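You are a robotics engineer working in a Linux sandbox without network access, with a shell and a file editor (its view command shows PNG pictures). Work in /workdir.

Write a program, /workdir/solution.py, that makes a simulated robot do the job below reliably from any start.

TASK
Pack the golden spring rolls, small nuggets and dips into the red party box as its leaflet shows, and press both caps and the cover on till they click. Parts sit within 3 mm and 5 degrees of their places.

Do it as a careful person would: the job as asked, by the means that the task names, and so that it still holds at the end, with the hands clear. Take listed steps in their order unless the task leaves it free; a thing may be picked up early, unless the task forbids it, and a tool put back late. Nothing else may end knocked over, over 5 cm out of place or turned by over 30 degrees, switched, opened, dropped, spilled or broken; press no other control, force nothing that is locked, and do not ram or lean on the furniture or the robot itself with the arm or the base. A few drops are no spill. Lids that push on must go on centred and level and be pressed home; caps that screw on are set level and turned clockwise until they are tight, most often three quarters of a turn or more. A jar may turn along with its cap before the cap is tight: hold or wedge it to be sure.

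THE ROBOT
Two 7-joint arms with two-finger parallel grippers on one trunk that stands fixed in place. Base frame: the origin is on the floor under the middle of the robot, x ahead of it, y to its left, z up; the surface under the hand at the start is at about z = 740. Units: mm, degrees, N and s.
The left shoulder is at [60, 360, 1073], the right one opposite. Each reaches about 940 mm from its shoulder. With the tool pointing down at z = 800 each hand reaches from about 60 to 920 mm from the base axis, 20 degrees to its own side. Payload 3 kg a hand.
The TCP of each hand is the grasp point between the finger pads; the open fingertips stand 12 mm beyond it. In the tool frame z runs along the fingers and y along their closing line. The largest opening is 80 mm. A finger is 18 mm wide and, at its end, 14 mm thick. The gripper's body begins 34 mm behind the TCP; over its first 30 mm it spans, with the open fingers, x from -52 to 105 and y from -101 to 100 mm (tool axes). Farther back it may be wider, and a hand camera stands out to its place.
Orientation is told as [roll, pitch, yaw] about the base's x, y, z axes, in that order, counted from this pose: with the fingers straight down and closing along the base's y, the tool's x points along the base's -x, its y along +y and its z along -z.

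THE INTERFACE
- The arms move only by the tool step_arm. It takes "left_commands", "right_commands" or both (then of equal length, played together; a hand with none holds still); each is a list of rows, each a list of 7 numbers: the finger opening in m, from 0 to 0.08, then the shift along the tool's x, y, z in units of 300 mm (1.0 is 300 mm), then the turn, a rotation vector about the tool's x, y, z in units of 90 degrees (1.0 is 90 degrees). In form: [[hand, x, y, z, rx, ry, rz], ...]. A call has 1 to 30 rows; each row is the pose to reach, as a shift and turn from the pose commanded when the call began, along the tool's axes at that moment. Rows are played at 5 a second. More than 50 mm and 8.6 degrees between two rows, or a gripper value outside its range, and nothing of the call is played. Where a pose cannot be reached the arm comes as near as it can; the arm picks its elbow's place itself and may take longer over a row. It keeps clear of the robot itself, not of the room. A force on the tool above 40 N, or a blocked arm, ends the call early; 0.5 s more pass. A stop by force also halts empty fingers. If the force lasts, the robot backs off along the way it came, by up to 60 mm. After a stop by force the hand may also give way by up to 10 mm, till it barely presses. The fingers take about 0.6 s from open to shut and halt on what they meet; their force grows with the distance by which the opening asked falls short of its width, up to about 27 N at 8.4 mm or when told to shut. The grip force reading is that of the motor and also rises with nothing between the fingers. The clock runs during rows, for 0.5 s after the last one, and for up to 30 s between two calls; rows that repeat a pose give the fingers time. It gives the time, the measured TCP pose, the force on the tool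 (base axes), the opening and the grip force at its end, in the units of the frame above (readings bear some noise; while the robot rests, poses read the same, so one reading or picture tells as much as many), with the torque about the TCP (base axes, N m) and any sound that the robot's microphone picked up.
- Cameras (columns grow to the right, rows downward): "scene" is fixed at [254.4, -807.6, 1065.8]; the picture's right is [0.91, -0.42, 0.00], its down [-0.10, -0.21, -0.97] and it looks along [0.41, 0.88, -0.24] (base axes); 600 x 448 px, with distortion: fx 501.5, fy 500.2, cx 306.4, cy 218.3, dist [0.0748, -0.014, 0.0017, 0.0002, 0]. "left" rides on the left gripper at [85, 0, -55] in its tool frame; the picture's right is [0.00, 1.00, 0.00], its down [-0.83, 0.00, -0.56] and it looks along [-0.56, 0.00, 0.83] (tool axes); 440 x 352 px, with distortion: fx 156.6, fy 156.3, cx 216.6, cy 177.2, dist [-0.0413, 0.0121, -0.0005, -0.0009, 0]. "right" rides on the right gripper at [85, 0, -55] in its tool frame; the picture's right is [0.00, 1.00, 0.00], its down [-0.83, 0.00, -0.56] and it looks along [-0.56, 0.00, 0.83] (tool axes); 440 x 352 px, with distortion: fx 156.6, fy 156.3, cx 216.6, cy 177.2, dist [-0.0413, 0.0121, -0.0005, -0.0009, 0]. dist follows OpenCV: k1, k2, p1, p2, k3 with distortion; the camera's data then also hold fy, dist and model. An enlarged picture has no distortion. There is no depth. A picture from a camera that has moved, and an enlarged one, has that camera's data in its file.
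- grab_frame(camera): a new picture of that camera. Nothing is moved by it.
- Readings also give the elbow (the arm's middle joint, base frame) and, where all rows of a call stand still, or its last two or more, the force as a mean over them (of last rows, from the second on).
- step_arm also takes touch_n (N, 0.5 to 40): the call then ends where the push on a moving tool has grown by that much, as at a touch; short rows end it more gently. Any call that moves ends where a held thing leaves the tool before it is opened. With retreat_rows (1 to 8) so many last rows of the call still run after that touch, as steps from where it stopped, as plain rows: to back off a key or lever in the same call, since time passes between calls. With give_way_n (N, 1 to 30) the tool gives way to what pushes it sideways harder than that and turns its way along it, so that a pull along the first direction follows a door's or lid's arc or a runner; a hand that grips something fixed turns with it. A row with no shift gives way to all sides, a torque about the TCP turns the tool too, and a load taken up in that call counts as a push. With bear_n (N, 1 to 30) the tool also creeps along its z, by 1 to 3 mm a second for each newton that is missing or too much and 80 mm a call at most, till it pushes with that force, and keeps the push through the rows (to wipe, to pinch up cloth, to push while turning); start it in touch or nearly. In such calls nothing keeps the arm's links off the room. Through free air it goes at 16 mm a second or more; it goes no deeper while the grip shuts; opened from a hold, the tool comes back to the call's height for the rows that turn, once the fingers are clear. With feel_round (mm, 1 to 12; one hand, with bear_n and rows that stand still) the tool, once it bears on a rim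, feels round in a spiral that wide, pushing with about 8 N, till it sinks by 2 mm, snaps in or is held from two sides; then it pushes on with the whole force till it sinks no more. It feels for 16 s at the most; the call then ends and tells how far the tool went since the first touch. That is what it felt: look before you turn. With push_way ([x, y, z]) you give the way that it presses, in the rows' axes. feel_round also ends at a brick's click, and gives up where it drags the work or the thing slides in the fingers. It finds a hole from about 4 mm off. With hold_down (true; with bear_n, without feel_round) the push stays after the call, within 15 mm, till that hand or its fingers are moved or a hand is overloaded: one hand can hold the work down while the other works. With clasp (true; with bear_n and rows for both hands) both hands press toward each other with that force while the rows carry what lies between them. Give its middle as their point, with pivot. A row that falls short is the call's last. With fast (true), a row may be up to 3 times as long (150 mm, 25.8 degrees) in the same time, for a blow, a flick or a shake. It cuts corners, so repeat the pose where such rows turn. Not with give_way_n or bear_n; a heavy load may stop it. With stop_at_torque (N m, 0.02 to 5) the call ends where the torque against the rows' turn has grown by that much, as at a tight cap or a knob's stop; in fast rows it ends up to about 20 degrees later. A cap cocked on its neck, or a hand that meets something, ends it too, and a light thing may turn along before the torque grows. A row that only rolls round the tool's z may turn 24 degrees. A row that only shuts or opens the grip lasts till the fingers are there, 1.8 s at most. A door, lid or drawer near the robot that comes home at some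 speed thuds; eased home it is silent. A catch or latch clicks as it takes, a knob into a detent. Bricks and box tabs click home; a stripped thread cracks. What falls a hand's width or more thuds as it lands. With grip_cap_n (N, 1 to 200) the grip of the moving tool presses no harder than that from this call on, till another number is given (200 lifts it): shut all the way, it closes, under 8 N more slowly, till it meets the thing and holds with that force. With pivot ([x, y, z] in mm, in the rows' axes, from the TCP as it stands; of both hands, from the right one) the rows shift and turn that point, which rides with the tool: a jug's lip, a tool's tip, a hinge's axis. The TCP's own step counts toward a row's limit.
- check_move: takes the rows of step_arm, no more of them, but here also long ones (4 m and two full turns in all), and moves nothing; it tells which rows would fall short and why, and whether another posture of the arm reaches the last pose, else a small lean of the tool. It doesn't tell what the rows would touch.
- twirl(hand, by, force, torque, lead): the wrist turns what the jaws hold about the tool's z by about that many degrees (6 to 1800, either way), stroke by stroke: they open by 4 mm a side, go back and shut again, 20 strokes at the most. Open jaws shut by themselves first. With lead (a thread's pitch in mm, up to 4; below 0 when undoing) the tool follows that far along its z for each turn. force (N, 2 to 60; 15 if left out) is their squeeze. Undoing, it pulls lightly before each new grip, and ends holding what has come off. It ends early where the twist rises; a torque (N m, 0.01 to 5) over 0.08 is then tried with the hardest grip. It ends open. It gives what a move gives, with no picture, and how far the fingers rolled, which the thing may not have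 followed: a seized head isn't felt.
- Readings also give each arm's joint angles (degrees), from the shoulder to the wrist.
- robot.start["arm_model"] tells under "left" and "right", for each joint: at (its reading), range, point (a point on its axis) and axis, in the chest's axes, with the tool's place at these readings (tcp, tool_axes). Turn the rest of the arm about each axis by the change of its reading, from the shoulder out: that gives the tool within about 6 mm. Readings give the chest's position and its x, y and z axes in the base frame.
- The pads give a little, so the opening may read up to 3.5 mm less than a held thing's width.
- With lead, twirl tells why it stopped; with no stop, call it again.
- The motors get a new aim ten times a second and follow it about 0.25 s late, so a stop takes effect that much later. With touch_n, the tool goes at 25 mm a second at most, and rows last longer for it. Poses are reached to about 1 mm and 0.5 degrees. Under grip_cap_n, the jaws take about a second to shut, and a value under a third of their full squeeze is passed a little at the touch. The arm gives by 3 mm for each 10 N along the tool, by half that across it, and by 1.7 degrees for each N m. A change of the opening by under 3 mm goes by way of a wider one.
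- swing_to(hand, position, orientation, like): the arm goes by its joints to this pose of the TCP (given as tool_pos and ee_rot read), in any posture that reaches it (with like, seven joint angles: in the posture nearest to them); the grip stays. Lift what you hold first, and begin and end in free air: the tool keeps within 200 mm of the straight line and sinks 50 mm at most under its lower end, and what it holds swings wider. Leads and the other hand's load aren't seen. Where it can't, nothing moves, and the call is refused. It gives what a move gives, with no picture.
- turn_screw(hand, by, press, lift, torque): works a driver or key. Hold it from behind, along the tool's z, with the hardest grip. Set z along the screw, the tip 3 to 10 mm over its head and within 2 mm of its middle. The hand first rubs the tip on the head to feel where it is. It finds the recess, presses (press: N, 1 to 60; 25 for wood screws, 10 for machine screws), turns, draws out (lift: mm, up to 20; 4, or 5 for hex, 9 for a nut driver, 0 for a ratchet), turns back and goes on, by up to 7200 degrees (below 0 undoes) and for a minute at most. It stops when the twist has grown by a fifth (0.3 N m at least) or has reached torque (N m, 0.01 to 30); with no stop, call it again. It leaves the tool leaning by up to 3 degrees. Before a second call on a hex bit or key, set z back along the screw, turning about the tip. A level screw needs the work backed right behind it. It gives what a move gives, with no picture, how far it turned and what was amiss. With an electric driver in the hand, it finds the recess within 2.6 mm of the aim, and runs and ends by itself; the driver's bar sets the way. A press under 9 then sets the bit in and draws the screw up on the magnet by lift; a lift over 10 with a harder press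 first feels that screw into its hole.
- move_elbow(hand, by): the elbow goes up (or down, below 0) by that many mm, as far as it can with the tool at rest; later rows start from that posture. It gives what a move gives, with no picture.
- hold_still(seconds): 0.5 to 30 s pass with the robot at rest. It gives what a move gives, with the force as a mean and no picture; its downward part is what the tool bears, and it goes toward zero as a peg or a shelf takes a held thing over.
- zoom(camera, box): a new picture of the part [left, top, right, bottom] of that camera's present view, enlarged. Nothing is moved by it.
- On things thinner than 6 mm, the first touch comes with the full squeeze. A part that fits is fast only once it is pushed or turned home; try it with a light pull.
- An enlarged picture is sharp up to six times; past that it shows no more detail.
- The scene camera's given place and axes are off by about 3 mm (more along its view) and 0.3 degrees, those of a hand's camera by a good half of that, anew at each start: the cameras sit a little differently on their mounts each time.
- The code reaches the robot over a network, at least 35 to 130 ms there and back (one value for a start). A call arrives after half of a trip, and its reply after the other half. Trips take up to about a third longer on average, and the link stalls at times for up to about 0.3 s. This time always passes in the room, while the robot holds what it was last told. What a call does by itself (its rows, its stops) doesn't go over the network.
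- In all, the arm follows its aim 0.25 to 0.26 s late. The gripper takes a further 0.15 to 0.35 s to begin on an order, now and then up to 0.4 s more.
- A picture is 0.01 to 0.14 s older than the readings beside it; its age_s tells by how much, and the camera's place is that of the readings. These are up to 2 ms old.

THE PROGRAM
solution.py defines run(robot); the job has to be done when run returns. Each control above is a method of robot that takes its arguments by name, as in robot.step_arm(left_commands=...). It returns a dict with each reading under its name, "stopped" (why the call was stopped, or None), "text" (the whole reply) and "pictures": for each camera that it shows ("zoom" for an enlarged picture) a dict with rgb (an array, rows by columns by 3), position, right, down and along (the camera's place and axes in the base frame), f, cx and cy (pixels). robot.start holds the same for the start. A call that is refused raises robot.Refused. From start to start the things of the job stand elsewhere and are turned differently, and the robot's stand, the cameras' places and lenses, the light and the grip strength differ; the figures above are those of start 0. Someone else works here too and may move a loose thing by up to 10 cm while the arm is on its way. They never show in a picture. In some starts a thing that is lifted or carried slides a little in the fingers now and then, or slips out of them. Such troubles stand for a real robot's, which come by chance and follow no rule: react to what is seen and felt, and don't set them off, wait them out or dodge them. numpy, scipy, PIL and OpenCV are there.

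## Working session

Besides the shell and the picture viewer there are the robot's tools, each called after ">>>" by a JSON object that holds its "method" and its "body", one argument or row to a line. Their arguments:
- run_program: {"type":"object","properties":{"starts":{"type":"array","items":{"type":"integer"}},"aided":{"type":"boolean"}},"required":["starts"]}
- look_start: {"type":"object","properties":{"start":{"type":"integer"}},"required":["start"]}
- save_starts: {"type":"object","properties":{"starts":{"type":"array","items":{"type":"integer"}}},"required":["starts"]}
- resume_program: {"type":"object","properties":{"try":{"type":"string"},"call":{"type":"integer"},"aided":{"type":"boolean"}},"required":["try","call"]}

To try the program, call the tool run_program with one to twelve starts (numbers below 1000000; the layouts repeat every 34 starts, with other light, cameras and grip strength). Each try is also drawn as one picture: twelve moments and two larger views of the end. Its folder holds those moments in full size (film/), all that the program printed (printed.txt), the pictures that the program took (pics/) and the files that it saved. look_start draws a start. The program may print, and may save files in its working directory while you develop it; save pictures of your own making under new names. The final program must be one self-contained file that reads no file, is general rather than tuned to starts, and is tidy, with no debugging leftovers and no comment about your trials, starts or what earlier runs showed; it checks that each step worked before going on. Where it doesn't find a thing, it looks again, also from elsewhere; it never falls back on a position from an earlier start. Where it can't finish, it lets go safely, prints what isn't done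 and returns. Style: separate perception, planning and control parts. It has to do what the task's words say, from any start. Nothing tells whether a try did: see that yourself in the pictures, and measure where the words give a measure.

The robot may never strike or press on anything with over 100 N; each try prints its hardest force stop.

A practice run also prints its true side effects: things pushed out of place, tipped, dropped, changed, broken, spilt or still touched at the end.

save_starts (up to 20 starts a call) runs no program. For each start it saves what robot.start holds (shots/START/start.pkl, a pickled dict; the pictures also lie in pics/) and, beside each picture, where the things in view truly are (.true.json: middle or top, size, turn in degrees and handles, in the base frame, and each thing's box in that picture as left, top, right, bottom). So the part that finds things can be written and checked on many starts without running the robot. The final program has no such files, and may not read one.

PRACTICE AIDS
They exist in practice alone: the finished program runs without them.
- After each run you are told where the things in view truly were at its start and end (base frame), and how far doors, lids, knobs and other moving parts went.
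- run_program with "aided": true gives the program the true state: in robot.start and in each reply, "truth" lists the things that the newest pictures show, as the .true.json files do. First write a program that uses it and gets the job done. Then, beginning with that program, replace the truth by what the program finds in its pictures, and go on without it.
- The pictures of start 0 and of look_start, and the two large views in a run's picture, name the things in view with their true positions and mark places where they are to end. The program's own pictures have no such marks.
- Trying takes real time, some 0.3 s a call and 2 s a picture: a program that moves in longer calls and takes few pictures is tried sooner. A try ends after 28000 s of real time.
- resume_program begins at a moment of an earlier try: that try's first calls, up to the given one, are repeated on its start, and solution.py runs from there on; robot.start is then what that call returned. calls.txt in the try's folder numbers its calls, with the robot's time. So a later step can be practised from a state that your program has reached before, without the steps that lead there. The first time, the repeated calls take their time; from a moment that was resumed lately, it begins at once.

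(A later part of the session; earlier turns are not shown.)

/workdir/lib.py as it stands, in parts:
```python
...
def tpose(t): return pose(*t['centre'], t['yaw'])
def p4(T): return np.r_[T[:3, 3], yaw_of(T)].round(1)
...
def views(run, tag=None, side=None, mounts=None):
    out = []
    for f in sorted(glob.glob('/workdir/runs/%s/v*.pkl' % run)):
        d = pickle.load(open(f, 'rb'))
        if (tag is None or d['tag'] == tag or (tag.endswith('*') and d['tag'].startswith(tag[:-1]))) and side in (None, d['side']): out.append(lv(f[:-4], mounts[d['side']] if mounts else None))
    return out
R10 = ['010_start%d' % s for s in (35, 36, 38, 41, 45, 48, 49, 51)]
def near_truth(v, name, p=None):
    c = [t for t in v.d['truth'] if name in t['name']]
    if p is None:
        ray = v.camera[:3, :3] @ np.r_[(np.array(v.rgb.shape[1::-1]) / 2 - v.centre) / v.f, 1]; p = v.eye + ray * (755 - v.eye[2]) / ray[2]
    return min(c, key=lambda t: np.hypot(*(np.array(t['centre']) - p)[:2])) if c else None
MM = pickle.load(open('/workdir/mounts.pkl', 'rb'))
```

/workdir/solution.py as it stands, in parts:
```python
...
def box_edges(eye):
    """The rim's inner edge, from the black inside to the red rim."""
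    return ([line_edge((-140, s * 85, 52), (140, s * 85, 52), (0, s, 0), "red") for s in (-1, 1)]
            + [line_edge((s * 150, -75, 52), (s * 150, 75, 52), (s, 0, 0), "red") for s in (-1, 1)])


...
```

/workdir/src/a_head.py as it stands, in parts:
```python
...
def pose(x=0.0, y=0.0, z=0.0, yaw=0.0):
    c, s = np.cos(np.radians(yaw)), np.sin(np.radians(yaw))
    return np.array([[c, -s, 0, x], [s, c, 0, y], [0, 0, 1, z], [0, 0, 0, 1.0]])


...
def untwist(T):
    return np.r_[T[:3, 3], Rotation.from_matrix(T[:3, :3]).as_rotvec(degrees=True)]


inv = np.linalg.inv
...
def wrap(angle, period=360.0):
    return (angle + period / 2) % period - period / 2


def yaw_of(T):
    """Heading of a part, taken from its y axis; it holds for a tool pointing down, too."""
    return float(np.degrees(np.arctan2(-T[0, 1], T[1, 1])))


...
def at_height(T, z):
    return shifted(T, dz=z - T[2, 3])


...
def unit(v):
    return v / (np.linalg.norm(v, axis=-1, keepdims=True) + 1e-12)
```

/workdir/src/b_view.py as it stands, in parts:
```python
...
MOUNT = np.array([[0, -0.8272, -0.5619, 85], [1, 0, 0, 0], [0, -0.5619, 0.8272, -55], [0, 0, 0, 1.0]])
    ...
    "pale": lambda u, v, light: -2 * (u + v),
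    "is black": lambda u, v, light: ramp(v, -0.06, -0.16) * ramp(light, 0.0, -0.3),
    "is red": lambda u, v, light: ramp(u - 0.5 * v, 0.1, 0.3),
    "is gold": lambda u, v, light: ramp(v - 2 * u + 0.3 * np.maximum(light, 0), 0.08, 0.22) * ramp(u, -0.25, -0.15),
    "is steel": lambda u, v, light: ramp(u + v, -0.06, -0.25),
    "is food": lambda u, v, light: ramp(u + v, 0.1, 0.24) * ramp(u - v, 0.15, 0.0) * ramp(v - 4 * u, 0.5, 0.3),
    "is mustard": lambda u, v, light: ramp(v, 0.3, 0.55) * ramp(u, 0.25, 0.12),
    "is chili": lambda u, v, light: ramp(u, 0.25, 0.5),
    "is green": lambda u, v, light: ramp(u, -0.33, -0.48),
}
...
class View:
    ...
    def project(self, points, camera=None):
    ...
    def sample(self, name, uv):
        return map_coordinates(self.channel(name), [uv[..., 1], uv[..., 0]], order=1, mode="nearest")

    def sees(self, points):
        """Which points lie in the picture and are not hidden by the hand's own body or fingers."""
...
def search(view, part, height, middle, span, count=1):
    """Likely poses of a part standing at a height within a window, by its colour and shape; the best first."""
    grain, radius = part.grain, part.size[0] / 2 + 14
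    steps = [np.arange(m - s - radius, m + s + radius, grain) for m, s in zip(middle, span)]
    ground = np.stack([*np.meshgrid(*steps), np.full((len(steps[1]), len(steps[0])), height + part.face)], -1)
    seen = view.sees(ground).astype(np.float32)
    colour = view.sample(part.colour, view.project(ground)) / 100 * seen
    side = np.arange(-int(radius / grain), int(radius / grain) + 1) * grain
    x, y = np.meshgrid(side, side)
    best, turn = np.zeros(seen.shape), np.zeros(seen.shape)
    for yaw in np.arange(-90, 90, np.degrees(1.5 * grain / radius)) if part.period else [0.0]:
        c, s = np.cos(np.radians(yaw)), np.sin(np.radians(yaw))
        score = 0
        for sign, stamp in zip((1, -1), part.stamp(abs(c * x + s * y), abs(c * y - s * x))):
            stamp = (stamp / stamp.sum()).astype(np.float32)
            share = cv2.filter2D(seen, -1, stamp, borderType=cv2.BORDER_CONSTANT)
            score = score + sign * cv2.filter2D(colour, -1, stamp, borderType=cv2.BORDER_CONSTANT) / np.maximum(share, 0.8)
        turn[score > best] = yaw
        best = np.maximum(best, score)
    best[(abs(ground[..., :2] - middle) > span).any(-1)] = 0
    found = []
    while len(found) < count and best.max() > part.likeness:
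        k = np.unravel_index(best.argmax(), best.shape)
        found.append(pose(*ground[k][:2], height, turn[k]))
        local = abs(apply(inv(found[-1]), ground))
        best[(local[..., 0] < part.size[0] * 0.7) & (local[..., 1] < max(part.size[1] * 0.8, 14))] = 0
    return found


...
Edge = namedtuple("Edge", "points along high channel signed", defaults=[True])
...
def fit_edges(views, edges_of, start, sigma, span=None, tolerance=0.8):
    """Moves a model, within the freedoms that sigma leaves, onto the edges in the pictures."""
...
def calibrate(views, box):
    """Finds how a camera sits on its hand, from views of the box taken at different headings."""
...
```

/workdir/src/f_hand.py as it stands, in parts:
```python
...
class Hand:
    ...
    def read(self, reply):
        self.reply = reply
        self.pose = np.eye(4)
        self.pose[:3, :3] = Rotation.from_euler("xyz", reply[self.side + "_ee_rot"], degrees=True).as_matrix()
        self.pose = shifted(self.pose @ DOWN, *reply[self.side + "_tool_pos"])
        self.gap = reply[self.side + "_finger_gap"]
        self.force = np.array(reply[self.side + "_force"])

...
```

```bash
cd /workdir; cat > src/c_parts.py <<'E'


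# =====================================================================================
# Perception: the parts
# =====================================================================================
# A part's frame lies in the middle of its underside; the fingers close along its y axis.


def line_edge(start, end, high, channel, pitch=3.0, signed=True):
    start, end = np.array(start, float), np.array(end, float)
    count = max(2, round(np.linalg.norm(end - start) / pitch))
    each = np.ones((count, 1))
    return Edge(np.linspace(start, end, count), each * unit(end - start), each * high, channel, signed)


def arc_edge(radius, z, channel, towards=(1, 0), half=180.0):
    """An arc about the z axis, `half` degrees to both sides of a direction, with the channel higher inside."""
    angle = np.arctan2(towards[1], towards[0]) + np.radians(np.arange(-half + 2.5, half, 5))
    out = np.stack([np.cos(angle), np.sin(angle), 0 * angle], 1)
    return Edge(radius * out + (0, 0, z), np.cross((0, 0, 1), out), -out, channel)


def silhouette(outline, profile, eye):
    """Where a body ends as seen from the eye, from its widest outline and its (inset, height) profile."""
    inset, height = np.array(profile, float).T
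    options = outline.points[:, None] + inset[:, None] * outline.high[:, None] + height[:, None] * (0, 0, 1)
    rays = options - eye
    widest = ((rays * outline.high[:, None]).sum(-1) / np.minimum(rays[..., 2], -1)).argmax(1)
    return outline._replace(points=options[np.arange(len(options)), widest])


def rounded(depth, height, power=2.0):
    """Profile of a side that is rounded over its whole height."""
    level = np.sin(np.radians(np.linspace(-90, 90, 19)))
    return np.stack([depth * (1 - (1 - abs(level) ** power) ** (1 / power)), height * (1 + level) / 2], 1)


def sides(half_x, half_y, z, channel, corner, pitch=3.0, inward=True):
    """The two long and the two short sides of a rectangle, without its corners."""
    x, y, sign = half_x - corner, half_y - corner, -1 if inward else 1
    return ([line_edge((-x, s * half_y, z), (x, s * half_y, z), (0, sign * s, 0), channel, pitch) for s in (-1, 1)]
            + [line_edge((s * half_x, -y, z), (s * half_x, y, z), (sign * s, 0, 0), channel, pitch) for s in (-1, 1)])


def box_edges(eye):
    """The rim's inner edge, from the black inside to the red rim."""
    return sides(150, 85, 52, "red", 10, inward=False)


def divider_edges(eye, channel="gilt"):
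    faces = [line_edge((-79, s * 1.75, 44), (79, s * 1.75, 44), (0, -s, 0), "green" if s * eye[1] > 6 else channel)
             for s in (-1, 1)]
    corners = [(0, 3), (0, 41), (0.4, 42.5), (1.5, 43.6), (3, 44)]
    ends = [line_edge((s * 84.5, -0.9, 0), (s * 84.5, 0.9, 0), (-s, 0, 0), channel, 0.3) for s in (-1, 1)]
    return faces + [silhouette(end, corners, eye) for end in ends]


def rack_edges(eye, channel="pale", signed=True):
    """The rods, and the tops of the toothed plates that they join."""
    edges = []
    for s in (-1, 1):
        for x in (-70, 0, 70):
            for first, last in ((-52, -31), (-21, 21), (31, 52)):
                rod = line_edge((x + 2 * s, first, ROD), (x + 2 * s, last, ROD), (-s, 0, 0), channel, 2.0, signed)
                edges.append(silhouette(rod, rounded(2, 4) - (0, 2), eye))
            edges.append(line_edge((x - 1, s * 54.5, ROD), (x + 1, s * 54.5, ROD), (0, -s, 0), channel, 0.5, signed))
        for y, inward in ((27.5, -s), (24.5, s)):
            top = line_edge((-76, s * y, 0), (76, s * y, 0), (0, inward, 0), channel, 2.0, signed)
            top.points[:, 2] = np.interp(abs(wrap(top.points[:, 0], 38)), [2, 10], [18, 8])
            edges.append(top)
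    return edges


ROD = 6.0


def roll_edges(length):
    def edges(eye):
        flanks, ends = (sides(length / 2, 14.3, 0, "warm", 7, pitch)[k] for pitch, k in ((2.5, slice(2)), (1.0, slice(2, 4))))
        return ([silhouette(e, rounded(12, 23, 2.4), eye) for e in flanks]
                + [silhouette(e, rounded(6, 23, 2.4), eye) for e in ends])
    return edges


# The six cuts of nugget: distance from the middle to the outline, every 15 degrees.
NUGGET_CUTS = (
    (24.7, 25.2, 25.1, 23.6, 23.2, 20.3, 18.3, 19.3, 21.4, 22.4, 23.2, 23.6, 23.8, 22.5, 19.8, 19.1, 19.9, 19.6, 18.9, 17.7, 19.2, 21.5, 22.1, 24.1),
    (25.1, 24.7, 25.5, 24.4, 21.7, 19.9, 17.9, 18.3, 17.7, 21.1, 24.5, 24.4, 24.7, 24.4, 24.3, 23.7, 20.5, 18.8, 18.8, 19.3, 19.4, 19.5, 22.1, 25.7),
    (25.8, 25.4, 25.6, 25.8, 23.8, 20.4, 18.0, 16.4, 18.7, 21.4, 21.8, 21.9, 24.1, 23.6, 21.8, 19.5, 18.7, 19.7, 19.9, 20.7, 22.7, 23.9, 23.0, 22.0),
    (25.8, 24.8, 25.3, 24.3, 20.4, 18.5, 18.2, 19.3, 21.8, 22.9, 24.9, 24.2, 23.5, 21.8, 20.7, 19.6, 19.0, 18.6, 18.5, 17.7, 20.3, 22.7, 23.3, 24.3),
    (23.8, 24.7, 25.7, 25.1, 24.5, 19.7, 18.9, 20.5, 22.9, 25.2, 24.2, 22.6, 22.5, 23.9, 19.5, 17.9, 16.6, 18.1, 20.0, 20.8, 20.6, 21.3, 25.4, 25.6),
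    (26.4, 26.9, 24.6, 20.2, 17.3, 18.0, 18.8, 21.3, 21.6, 21.5, 21.9, 24.6, 23.6, 23.8, 23.6, 22.9, 21.2, 20.0, 18.3, 17.5, 18.1, 20.8, 21.4, 22.0),
)


def nugget_edges(radii):
    angle = np.arange(0, 360, 3.0)
    radius = np.interp(angle, np.arange(0, 360, 15), radii, period=360)
    points = radius[:, None] * np.stack([np.cos(np.radians(angle)), np.sin(np.radians(angle)), 0 * angle], 1)
    along = unit(np.roll(points, -3, 0) - np.roll(points, 3, 0))
    outline = Edge(points, along, np.cross((0, 0, 1), along), "warm")
    return lambda eye: [silhouette(outline, rounded(12, 21, 2.4), eye)]


def cup_edges(eye):
    """The outer edge of the white rim."""
    return [arc_edge(25.2, 32, "blue")]


def cap_edges(eye):
    """The top's edge: against the background, and against the cap's own skirt where that shows."""
    skirt = np.degrees(np.arccos(min(28.2 / max(np.hypot(*eye[:2]), 1), 1)))
    return [arc_edge(28.2, 10, "leafy", -eye, 180 - skirt), arc_edge(28.2, 10, "green", eye, 0.8 * skirt)]


def cover_edges(eye):
    """Both edges of the top of the red frame."""
    return sides(157, 92, 12, "ruddy", 14) + sides(148, 83, 12, "ruddy", 10, inward=False)


def frame(half_x, half_y, outer, inner):
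    """Stamp test for the band that lies between two distances from a rectangle's outline."""
    return lambda x, y: (np.maximum(x - half_x, y - half_y) <= outer) & (np.maximum(x - half_x, y - half_y) > inner)


def oval(half_x, half_y, outer, inner):
    def inside(x, y, margin):
        return np.hypot(x / (half_x + margin), y / (half_y + margin)) <= 1
    return lambda x, y: inside(x, y, outer) & ~(inside(x, y, inner) & (inner > 0))


def rack_wires(x, y, half):
    return ((abs(y - 26) <= half) & (x < 78)) | ((np.minimum(x, abs(x - 70)) <= half) & (y < 54))


# size: length, width, height. shapes: the edge models that a part of this kind may have.
# For the search: the colour, the height at which it shows, stamps of where it must and must not show,
# the map's grain, the turn after which the part looks alike (0 if round) and the least score of a find.
Part = namedtuple("Part", "name size shapes colour face on off grain period likeness")

BOX = Part("box", (340, 176, 52), [box_edges], "is black", 52, frame(150, 85, 0, -9), frame(150, 85, 9, 0), 3.0, 180, 0.4)
DIVIDER = Part("divider", (169, 3.5, 44), [divider_edges], "is gold", 44,
               frame(84, 1.7, 0, -9), frame(84, 1.7, 8, 2.5), 1.5, 180, 0.2)
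RACK = Part("rack", (170, 109, 18), [rack_edges], "is steel", 9, lambda x, y: rack_wires(x, y, 2),
            lambda x, y: rack_wires(x, y, 12) & ~rack_wires(x, y, 6), 1.5, 180, 0.2)
ROLL = Part("roll", (100, 29, 23), [roll_edges(n) for n in (98, 101, 104)], "is food", 13,
            frame(49, 13, 0, -20), frame(49, 13, 9, 3), 2.0, 180, 0.5)
NUGGET = Part("nugget", (50, 39, 21), [nugget_edges(np.roll(cut, half)) for cut in NUGGET_CUTS for half in (0, 12)],
              "is food", 12, oval(24, 19, 0, 0), oval(24, 19, 9, 3), 1.5, 180, 0.55)
MUSTARD = Part("mustard dip", (50, 50, 32), [cup_edges], "is mustard", 27, oval(21, 21, 0, 0), oval(21, 21, 11, 3), 1.5, 0, 0.4)
CHILI = MUSTARD._replace(name="chili dip", colour="is chili")
CAP = Part("cap", (56, 56, 10), [cap_edges], "is green", 8, oval(27, 27, 0, 0), oval(27, 27, 10, 4), 1.5, 0, 0.55)
COVER = Part("cover", (350, 184, 12), [cover_edges], "is red", 11, frame(157, 92, 0, -9),
             lambda x, y: frame(157, 92, 12, 4)(x, y) | frame(157, 92, -13, -21)(x, y), 3.0, 180, 0.3)


def measure(views, part, guess, sigma=(10, 10, 0, 0, 0, 10), span=(5, 5, 0, 0, 0, 5), shapes=None):
    """Fits a part near a guessed pose; gives the fit and the shape that suits best."""
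    keep = np.array([1, 1, 1, 1, 1, part.period > 0])
    fits = [(fit_edges(views, shape, guess, keep * sigma, None if span is None else keep * span), shape)
            for shape in shapes or part.shapes]
    return max(fits, key=lambda pair: pair[0].support)
E
sed -i 's/for sign, stamp in zip((1, -1), part.stamp(abs(c \* x + s \* y), abs(c \* y - s \* x))):/for sign, test in ((1, part.on), (-1, part.off)):\n            stamp = test(abs(c * x + s * y), abs(c * y - s * x))/' src/b_view.py
cat > t8.py <<'E'
from lib import *
import time
K={'nugget':(NUGGET,'nugget',744,0),'roll':(ROLL,'spring',744,0),'mustard':(MUSTARD,'mustard',740,0),'chili':(CHILI,'chili',740,0),'divider':(DIVIDER,'divider',746,90),'rack':(RACK,'rack',740,90)}
for tag in sys.argv[1:]:
    part,name,z,dy=K[tag]
    for r in R10:
        row=[]
        for v in views(r,tag,None,MM[r]):
            t=near_truth(v,name); T=at_height(tpose(t),z)@pose(yaw=dy)
            t0=time.time(); c=search(v,part,z,T[:2,3]+[3,-2],np.array([25,25]))
            if not c: row.append('none'); continue
            t1=time.time(); f,sh=measure([v],part,c[0],span=(4,4,0,0,0,15 if tag=='nugget' else 3))
            e=untwist(inv(T)@f.pose) if part.period else f.pose[:3,3]-T[:3,3]; e0=inv(T)@c[0]
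            row.append('%d(%.0f %.0f %.0f) %4.1f %4.1f %4.1f s%.2f'%(part.shapes.index(sh),e0[0,3],e0[1,3],wrap(yaw_of(e0),180),e[0],e[1],wrap(e[-1],180),f.support))
        print(tag,r[-2:],' | '.join(row),'%.1fs %.1fs'%(t1-t0,time.time()-t1) if row else '')
E
python3 t8.py nugget roll mustard chili divider rack
```

```text
nugget 35 0(1 1 -1)  0.2  0.9 -0.9 s0.72 | 2(0 2 7) -0.1  1.2  0.2 s0.73 | 4(2 1 3) -0.1  0.5 -0.6 s0.81 | 8(1 3 -15) -0.0  1.0 -1.4 s0.73 | 10(0 2 10) -0.1  0.5 -0.9 s0.78 0.3s 0.5s
nugget 36 0(1 1 1) -0.3 -0.0 -0.1 s0.78 | 2(0 0 12)  0.0 -0.6  0.9 s0.72 | 4(2 -0 -5)  0.1 -0.3  0.4 s0.78 | 10(-1 0 2) -0.4 -0.4 -0.6 s0.78 0.4s 0.6s
nugget 38 0(2 3 -2)  0.7  1.4 -1.2 s0.73 | 2(-1 1 6) -0.5  1.4  0.0 s0.75 | 4(1 1 2) -0.4  0.9 -0.8 s0.73 | 6(2 3 -8)  0.3  2.0 -0.5 s0.83 | 8(1 3 -6) -0.3  1.6 -1.3 s0.76 | 10(-1 1 9) -0.6  1.6 -0.8 s0.77 0.3s 0.4s
nugget 41 0(1 1 4)  0.3  0.2 -1.4 s0.78 | 2(0 0 9)  0.3  0.5 -0.1 s0.72 | 4(2 1 -2)  0.2  0.4 -0.9 s0.81 0.4s 0.4s
nugget 45 0(1 1 -4) -0.5 -0.4 -0.7 s0.75 | 2(0 0 11) -0.0  0.0  0.6 s0.73 | 4(2 -0 -0)  0.1 -0.1 -0.2 s0.80 | 6(0 0 -0) -0.7 -0.7  0.2 s0.88 | 8(1 1 -15) -0.5 -0.8 -0.9 s0.76 | 10(0 0 7)  0.3 -0.5 -0.6 s0.78 0.4s 0.5s
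nugget 48 0(2 1 1)  0.7 -0.3 -0.3 s0.78 | 2(0 0 9)  0.6  0.3  0.4 s0.68 | 4(2 -0 5) -0.2  0.2 -0.1 s0.80 | 6(2 0 -5)  0.3 -0.1  0.2 s0.85 | 8(2 1 -3)  0.6  0.0 -0.8 s0.75 | 10(0 2 12)  0.7  0.4 -0.2 s0.81 0.4s 0.6s
nugget 49 0(0 -0 -4)  0.2 -0.8 -0.3 s0.78 | 2(-1 -0 11) -0.2 -0.5  0.4 s0.78 | 4(2 -0 13) -0.2 -0.8  0.1 s0.78 | 6(0 0 -3) -0.1 -0.3  0.1 s0.85 | 8(2 1 -15)  0.6 -0.5 -0.8 s0.77 | 10(0 0 7) -0.1 -0.2 -0.6 s0.82 0.3s 0.4s
nugget 51 0(2 -0 -2)  0.5 -0.9 -0.4 s0.76 | 2(0 0 13)  0.2 -0.6  0.7 s0.68 | 4(3 -2 2)  0.6 -1.0 -0.0 s0.81 | 6(0 2 -11)  0.4 -0.0  0.4 s0.85 | 8(1 1 -6)  0.1 -0.3 -0.4 s0.76 | 10(0 0 9)  0.5 -0.3 -0.2 s0.80 0.3s 0.6s
roll 35 1(2 1 -1)  1.1  0.9  0.4 s0.87 | 2(-0 1 -1) -4.1  1.1 -0.8 s0.76 | 0(0 1 0)  0.1  0.7  0.3 s0.95 | 1(-0 1 -0) -2.7  0.9 -0.6 s0.98 0.5s 0.1s
roll 36 1(-0 -1 -1)  0.2 -0.2  0.9 s0.87 | 2(0 1 2) -3.9  0.6 -0.2 s0.85 | 0(-0 -1 0)  0.3 -0.1  0.7 s0.86 | 1(2 1 0) -2.5  0.3  0.1 s0.96 0.5s 0.2s
roll 38 1(2 1 -2)  1.0  1.3  0.2 s0.85 | 1(-0 1 -2) -2.8  1.4 -0.9 s0.69 | 0(0 1 -1) -0.0  1.1  0.1 s0.90 | 0(-0 1 -1)  1.9  1.3 -0.7 s0.84 0.5s 0.2s
roll 41 1(0 1 -0)  0.2  0.3 -0.1 s0.85 | 0(0 1 -1) -0.8  0.4 -1.0 s0.68 | 0(0 1 1)  0.4  0.2 -0.3 s0.87 | 0(0 1 0) -1.2  0.7 -1.0 s0.83 0.4s 0.1s
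roll 45 1(2 1 -1)  1.1  0.7  0.6 s0.78 | 2(0 -1 1) -3.1 -0.0 -0.5 s0.83 | 0(0 1 0)  0.4  0.5  0.4 s0.84 | 0(2 -1 -0)  2.0 -0.3 -0.4 s0.85 0.4s 0.1s
roll 48 2(0 1 1) -0.8  0.8  1.0 s0.85 | 0(2 1 1)  0.0  0.9 -0.2 s0.70 | 0(2 1 2)  1.2  0.5  0.5 s0.88 | 2(-0 1 -1) -3.8  0.6 -0.2 s0.93 0.5s 0.2s
roll 49 1(0 1 2)  0.4  0.5  0.6 s0.85 | 2(0 1 1) -4.0  0.8 -0.5 s0.80 | 0(2 1 0)  0.9  0.1  0.5 s0.91 | 2(-0 1 -0) -4.3  0.5 -0.2 s0.93 0.4s 0.1s
roll 51 1(2 1 1)  0.9  0.2  0.9 s0.83 | 2(0 -1 1) -3.8  0.0 -0.1 s0.77 | 0(2 -1 2)  0.7 -0.2  0.8 s0.92 | 2(-0 1 -1) -3.8  0.1 -0.0 s0.93 0.5s 0.1s
mustard 35 0(-2 0 -90)  0.1  0.4  0.0 s1.00 0.0s 0.0s
mustard 36  
mustard 38 0(-2 0 -88) -0.2  0.7  0.0 s1.00 0.0s 0.0s
mustard 41 0(-2 0 -89)  0.4  0.4  0.0 s0.99 0.0s 0.0s
mustard 45 0(-1 1 67)  0.7  0.5  0.0 s1.00 0.0s 0.0s
mustard 48 0(-1 1 65)  0.5  0.7  0.0 s1.00 0.0s 0.0s
mustard 49 0(-2 0 -86)  0.3  0.4  0.0 s0.99 0.0s 0.0s
mustard 51 0(-1 1 66) -0.1 -0.0  0.0 s1.00 0.0s 0.0s
chili 35 0(0 0 89)  0.1  0.0  0.0 s0.96 0.0s 0.0s
chili 36 0(-1 2 -69)  0.8  0.1  0.0 s1.00 0.0s 0.0s
chili 38  
chili 41 0(-1 1 79)  0.2  1.1  0.0 s0.96 0.0s 0.0s
chili 45 0(0 0 77)  0.3 -0.1  0.0 s0.93 0.0s 0.0s
chili 48  
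chili 49  
chili 51 0(0 0 87)  0.7  0.0  0.0 s0.93 0.0s 0.0s
divider 35 0(-0 0 0)  0.6  0.3  0.1 s0.99 2.3s 0.0s
divider 36 0(-1 0 0)  0.5  0.6 -0.3 s1.00 2.8s 0.1s
divider 38 0(-2 0 -1)  0.8  0.7 -0.6 s1.00 2.8s 0.1s
divider 41 0(-0 0 -1)  0.8  0.6 -0.3 s0.98 2.9s 0.1s
divider 45 0(-0 -1 -0)  0.2 -0.5  0.0 s0.98 3.0s 0.1s
divider 48 0(-0 1 -0)  0.9  0.5 -0.5 s1.00 3.1s 0.1s
divider 49 0(-0 1 1)  0.6  0.7 -0.1 s0.90 2.9s 0.1s
divider 51 0(-1 0 -0)  0.6  0.6  0.1 s1.00 2.6s 0.1s
rack 35 0(-1 -1 1) -0.3 -0.3  0.5 s0.56 2.6s 0.2s
rack 36 0(-1 -1 -1) -0.4 -0.0 -0.0 s0.60 2.6s 0.2s
rack 38 0(-2 1 -0) -0.4  0.8 -0.0 s0.60 2.7s 0.3s
rack 41 0(-2 1 0) -0.5 -0.2 -0.4 s0.55 2.8s 0.3s
rack 45 0(-1 -1 -0)  0.0 -0.2 -0.3 s0.56 3.1s 0.5s
rack 48 0(-2 -0 1) -0.4 -0.3  0.2 s0.54 3.1s 0.3s
rack 49 0(-2 1 -0) -0.4  0.5  0.2 s0.52 2.8s 0.3s
rack 51 0(-3 -1 -1) -0.7 -0.2 -0.6 s0.65 3.0s 0.3s
```

```bash
cd /workdir; python3 - <<'E'
s=open('src/b_view.py').read()
a=s.index('    seen = view.sees(ground)'); b=s.index('        turn[score > best]')
s=s[:a]+'''    colour = (view.sample(part.colour, view.project(ground)) / 100 * view.sees(ground)).astype(np.float32)
    side = np.arange(-int(radius / grain), int(radius / grain) + 1) * grain
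    x, y = np.meshgrid(side, side)
    best, turn = np.zeros(colour.shape), np.zeros(colour.shape)
    for yaw in np.arange(-90, 90, np.degrees(1.5 * grain / radius)) if part.period else [0.0]:
        c, s = np.cos(np.radians(yaw)), np.sin(np.radians(yaw))
        on, off = (test(abs(c * x + s * y), abs(c * y - s * x)) for test in (part.on, part.off))
        score = cv2.filter2D(colour, -1, (on / on.sum() - off / off.sum()).astype(np.float32))
'''+s[b:]
open('src/b_view.py','w').write(s)
E
cat > t7.py <<'E'
from lib import *
for dc in (-.5,0,.5):
  D=[];S=[]
  for r in R10:
   for side in ('left','right'):
    vs=views(r,'cal',side,MM[r])+views(r,'survey',side,MM[r])[:2]
    for v in vs: v.centre=v.centre+dc
    m,f=calibrate(vs,at_height(tpose(near_truth(vs[0],'box')),740))
    e=[untwist(inv(f.pose)@fit_edges([v],box_edges,f.pose,[10,10,0,0,0,5]).pose)[[0,1,5]] for v in vs[:2]]
    D.append(e[0]-e[1]); S.append(np.r_[p4(f.pose),untwist(inv(MOUNT)@m),f.support])
  S=np.array(S); print(dc,np.mean(D,0),np.std(D,0),'L-R',(S[::2]-S[1::2])[:,:4].std(0),'mean mount',S[:,4:].mean(0),S[:,4:].std(0))
E
python3 t7.py
```

```text
-0.5 [ 0.1   0.01 -0.03] [0.2  0.16 0.08] L-R [0.14 0.11 0.17 0.1 ] mean mount [-0.31 -0.43  0.3   0.03 -0.02  0.    0.93] [1.18 0.98 1.92 0.11 0.15 0.08 0.02]
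0 [ 0.45 -0.31 -0.04] [0.21 0.15 0.08] L-R [0.09 0.11 0.19 0.1 ] mean mount [ 0.25 -0.14  0.22 -0.07  0.01  0.    0.92] [1.12 1.   1.94 0.11 0.13 0.09 0.03]
0.5 [ 0.83 -0.62 -0.05] [0.21 0.15 0.09] L-R [0.14 0.13 0.18 0.1 ] mean mount [ 0.83  0.15  0.14 -0.16  0.02  0.01  0.88] [1.08 1.04 1.96 0.11 0.11 0.11 0.04]
```

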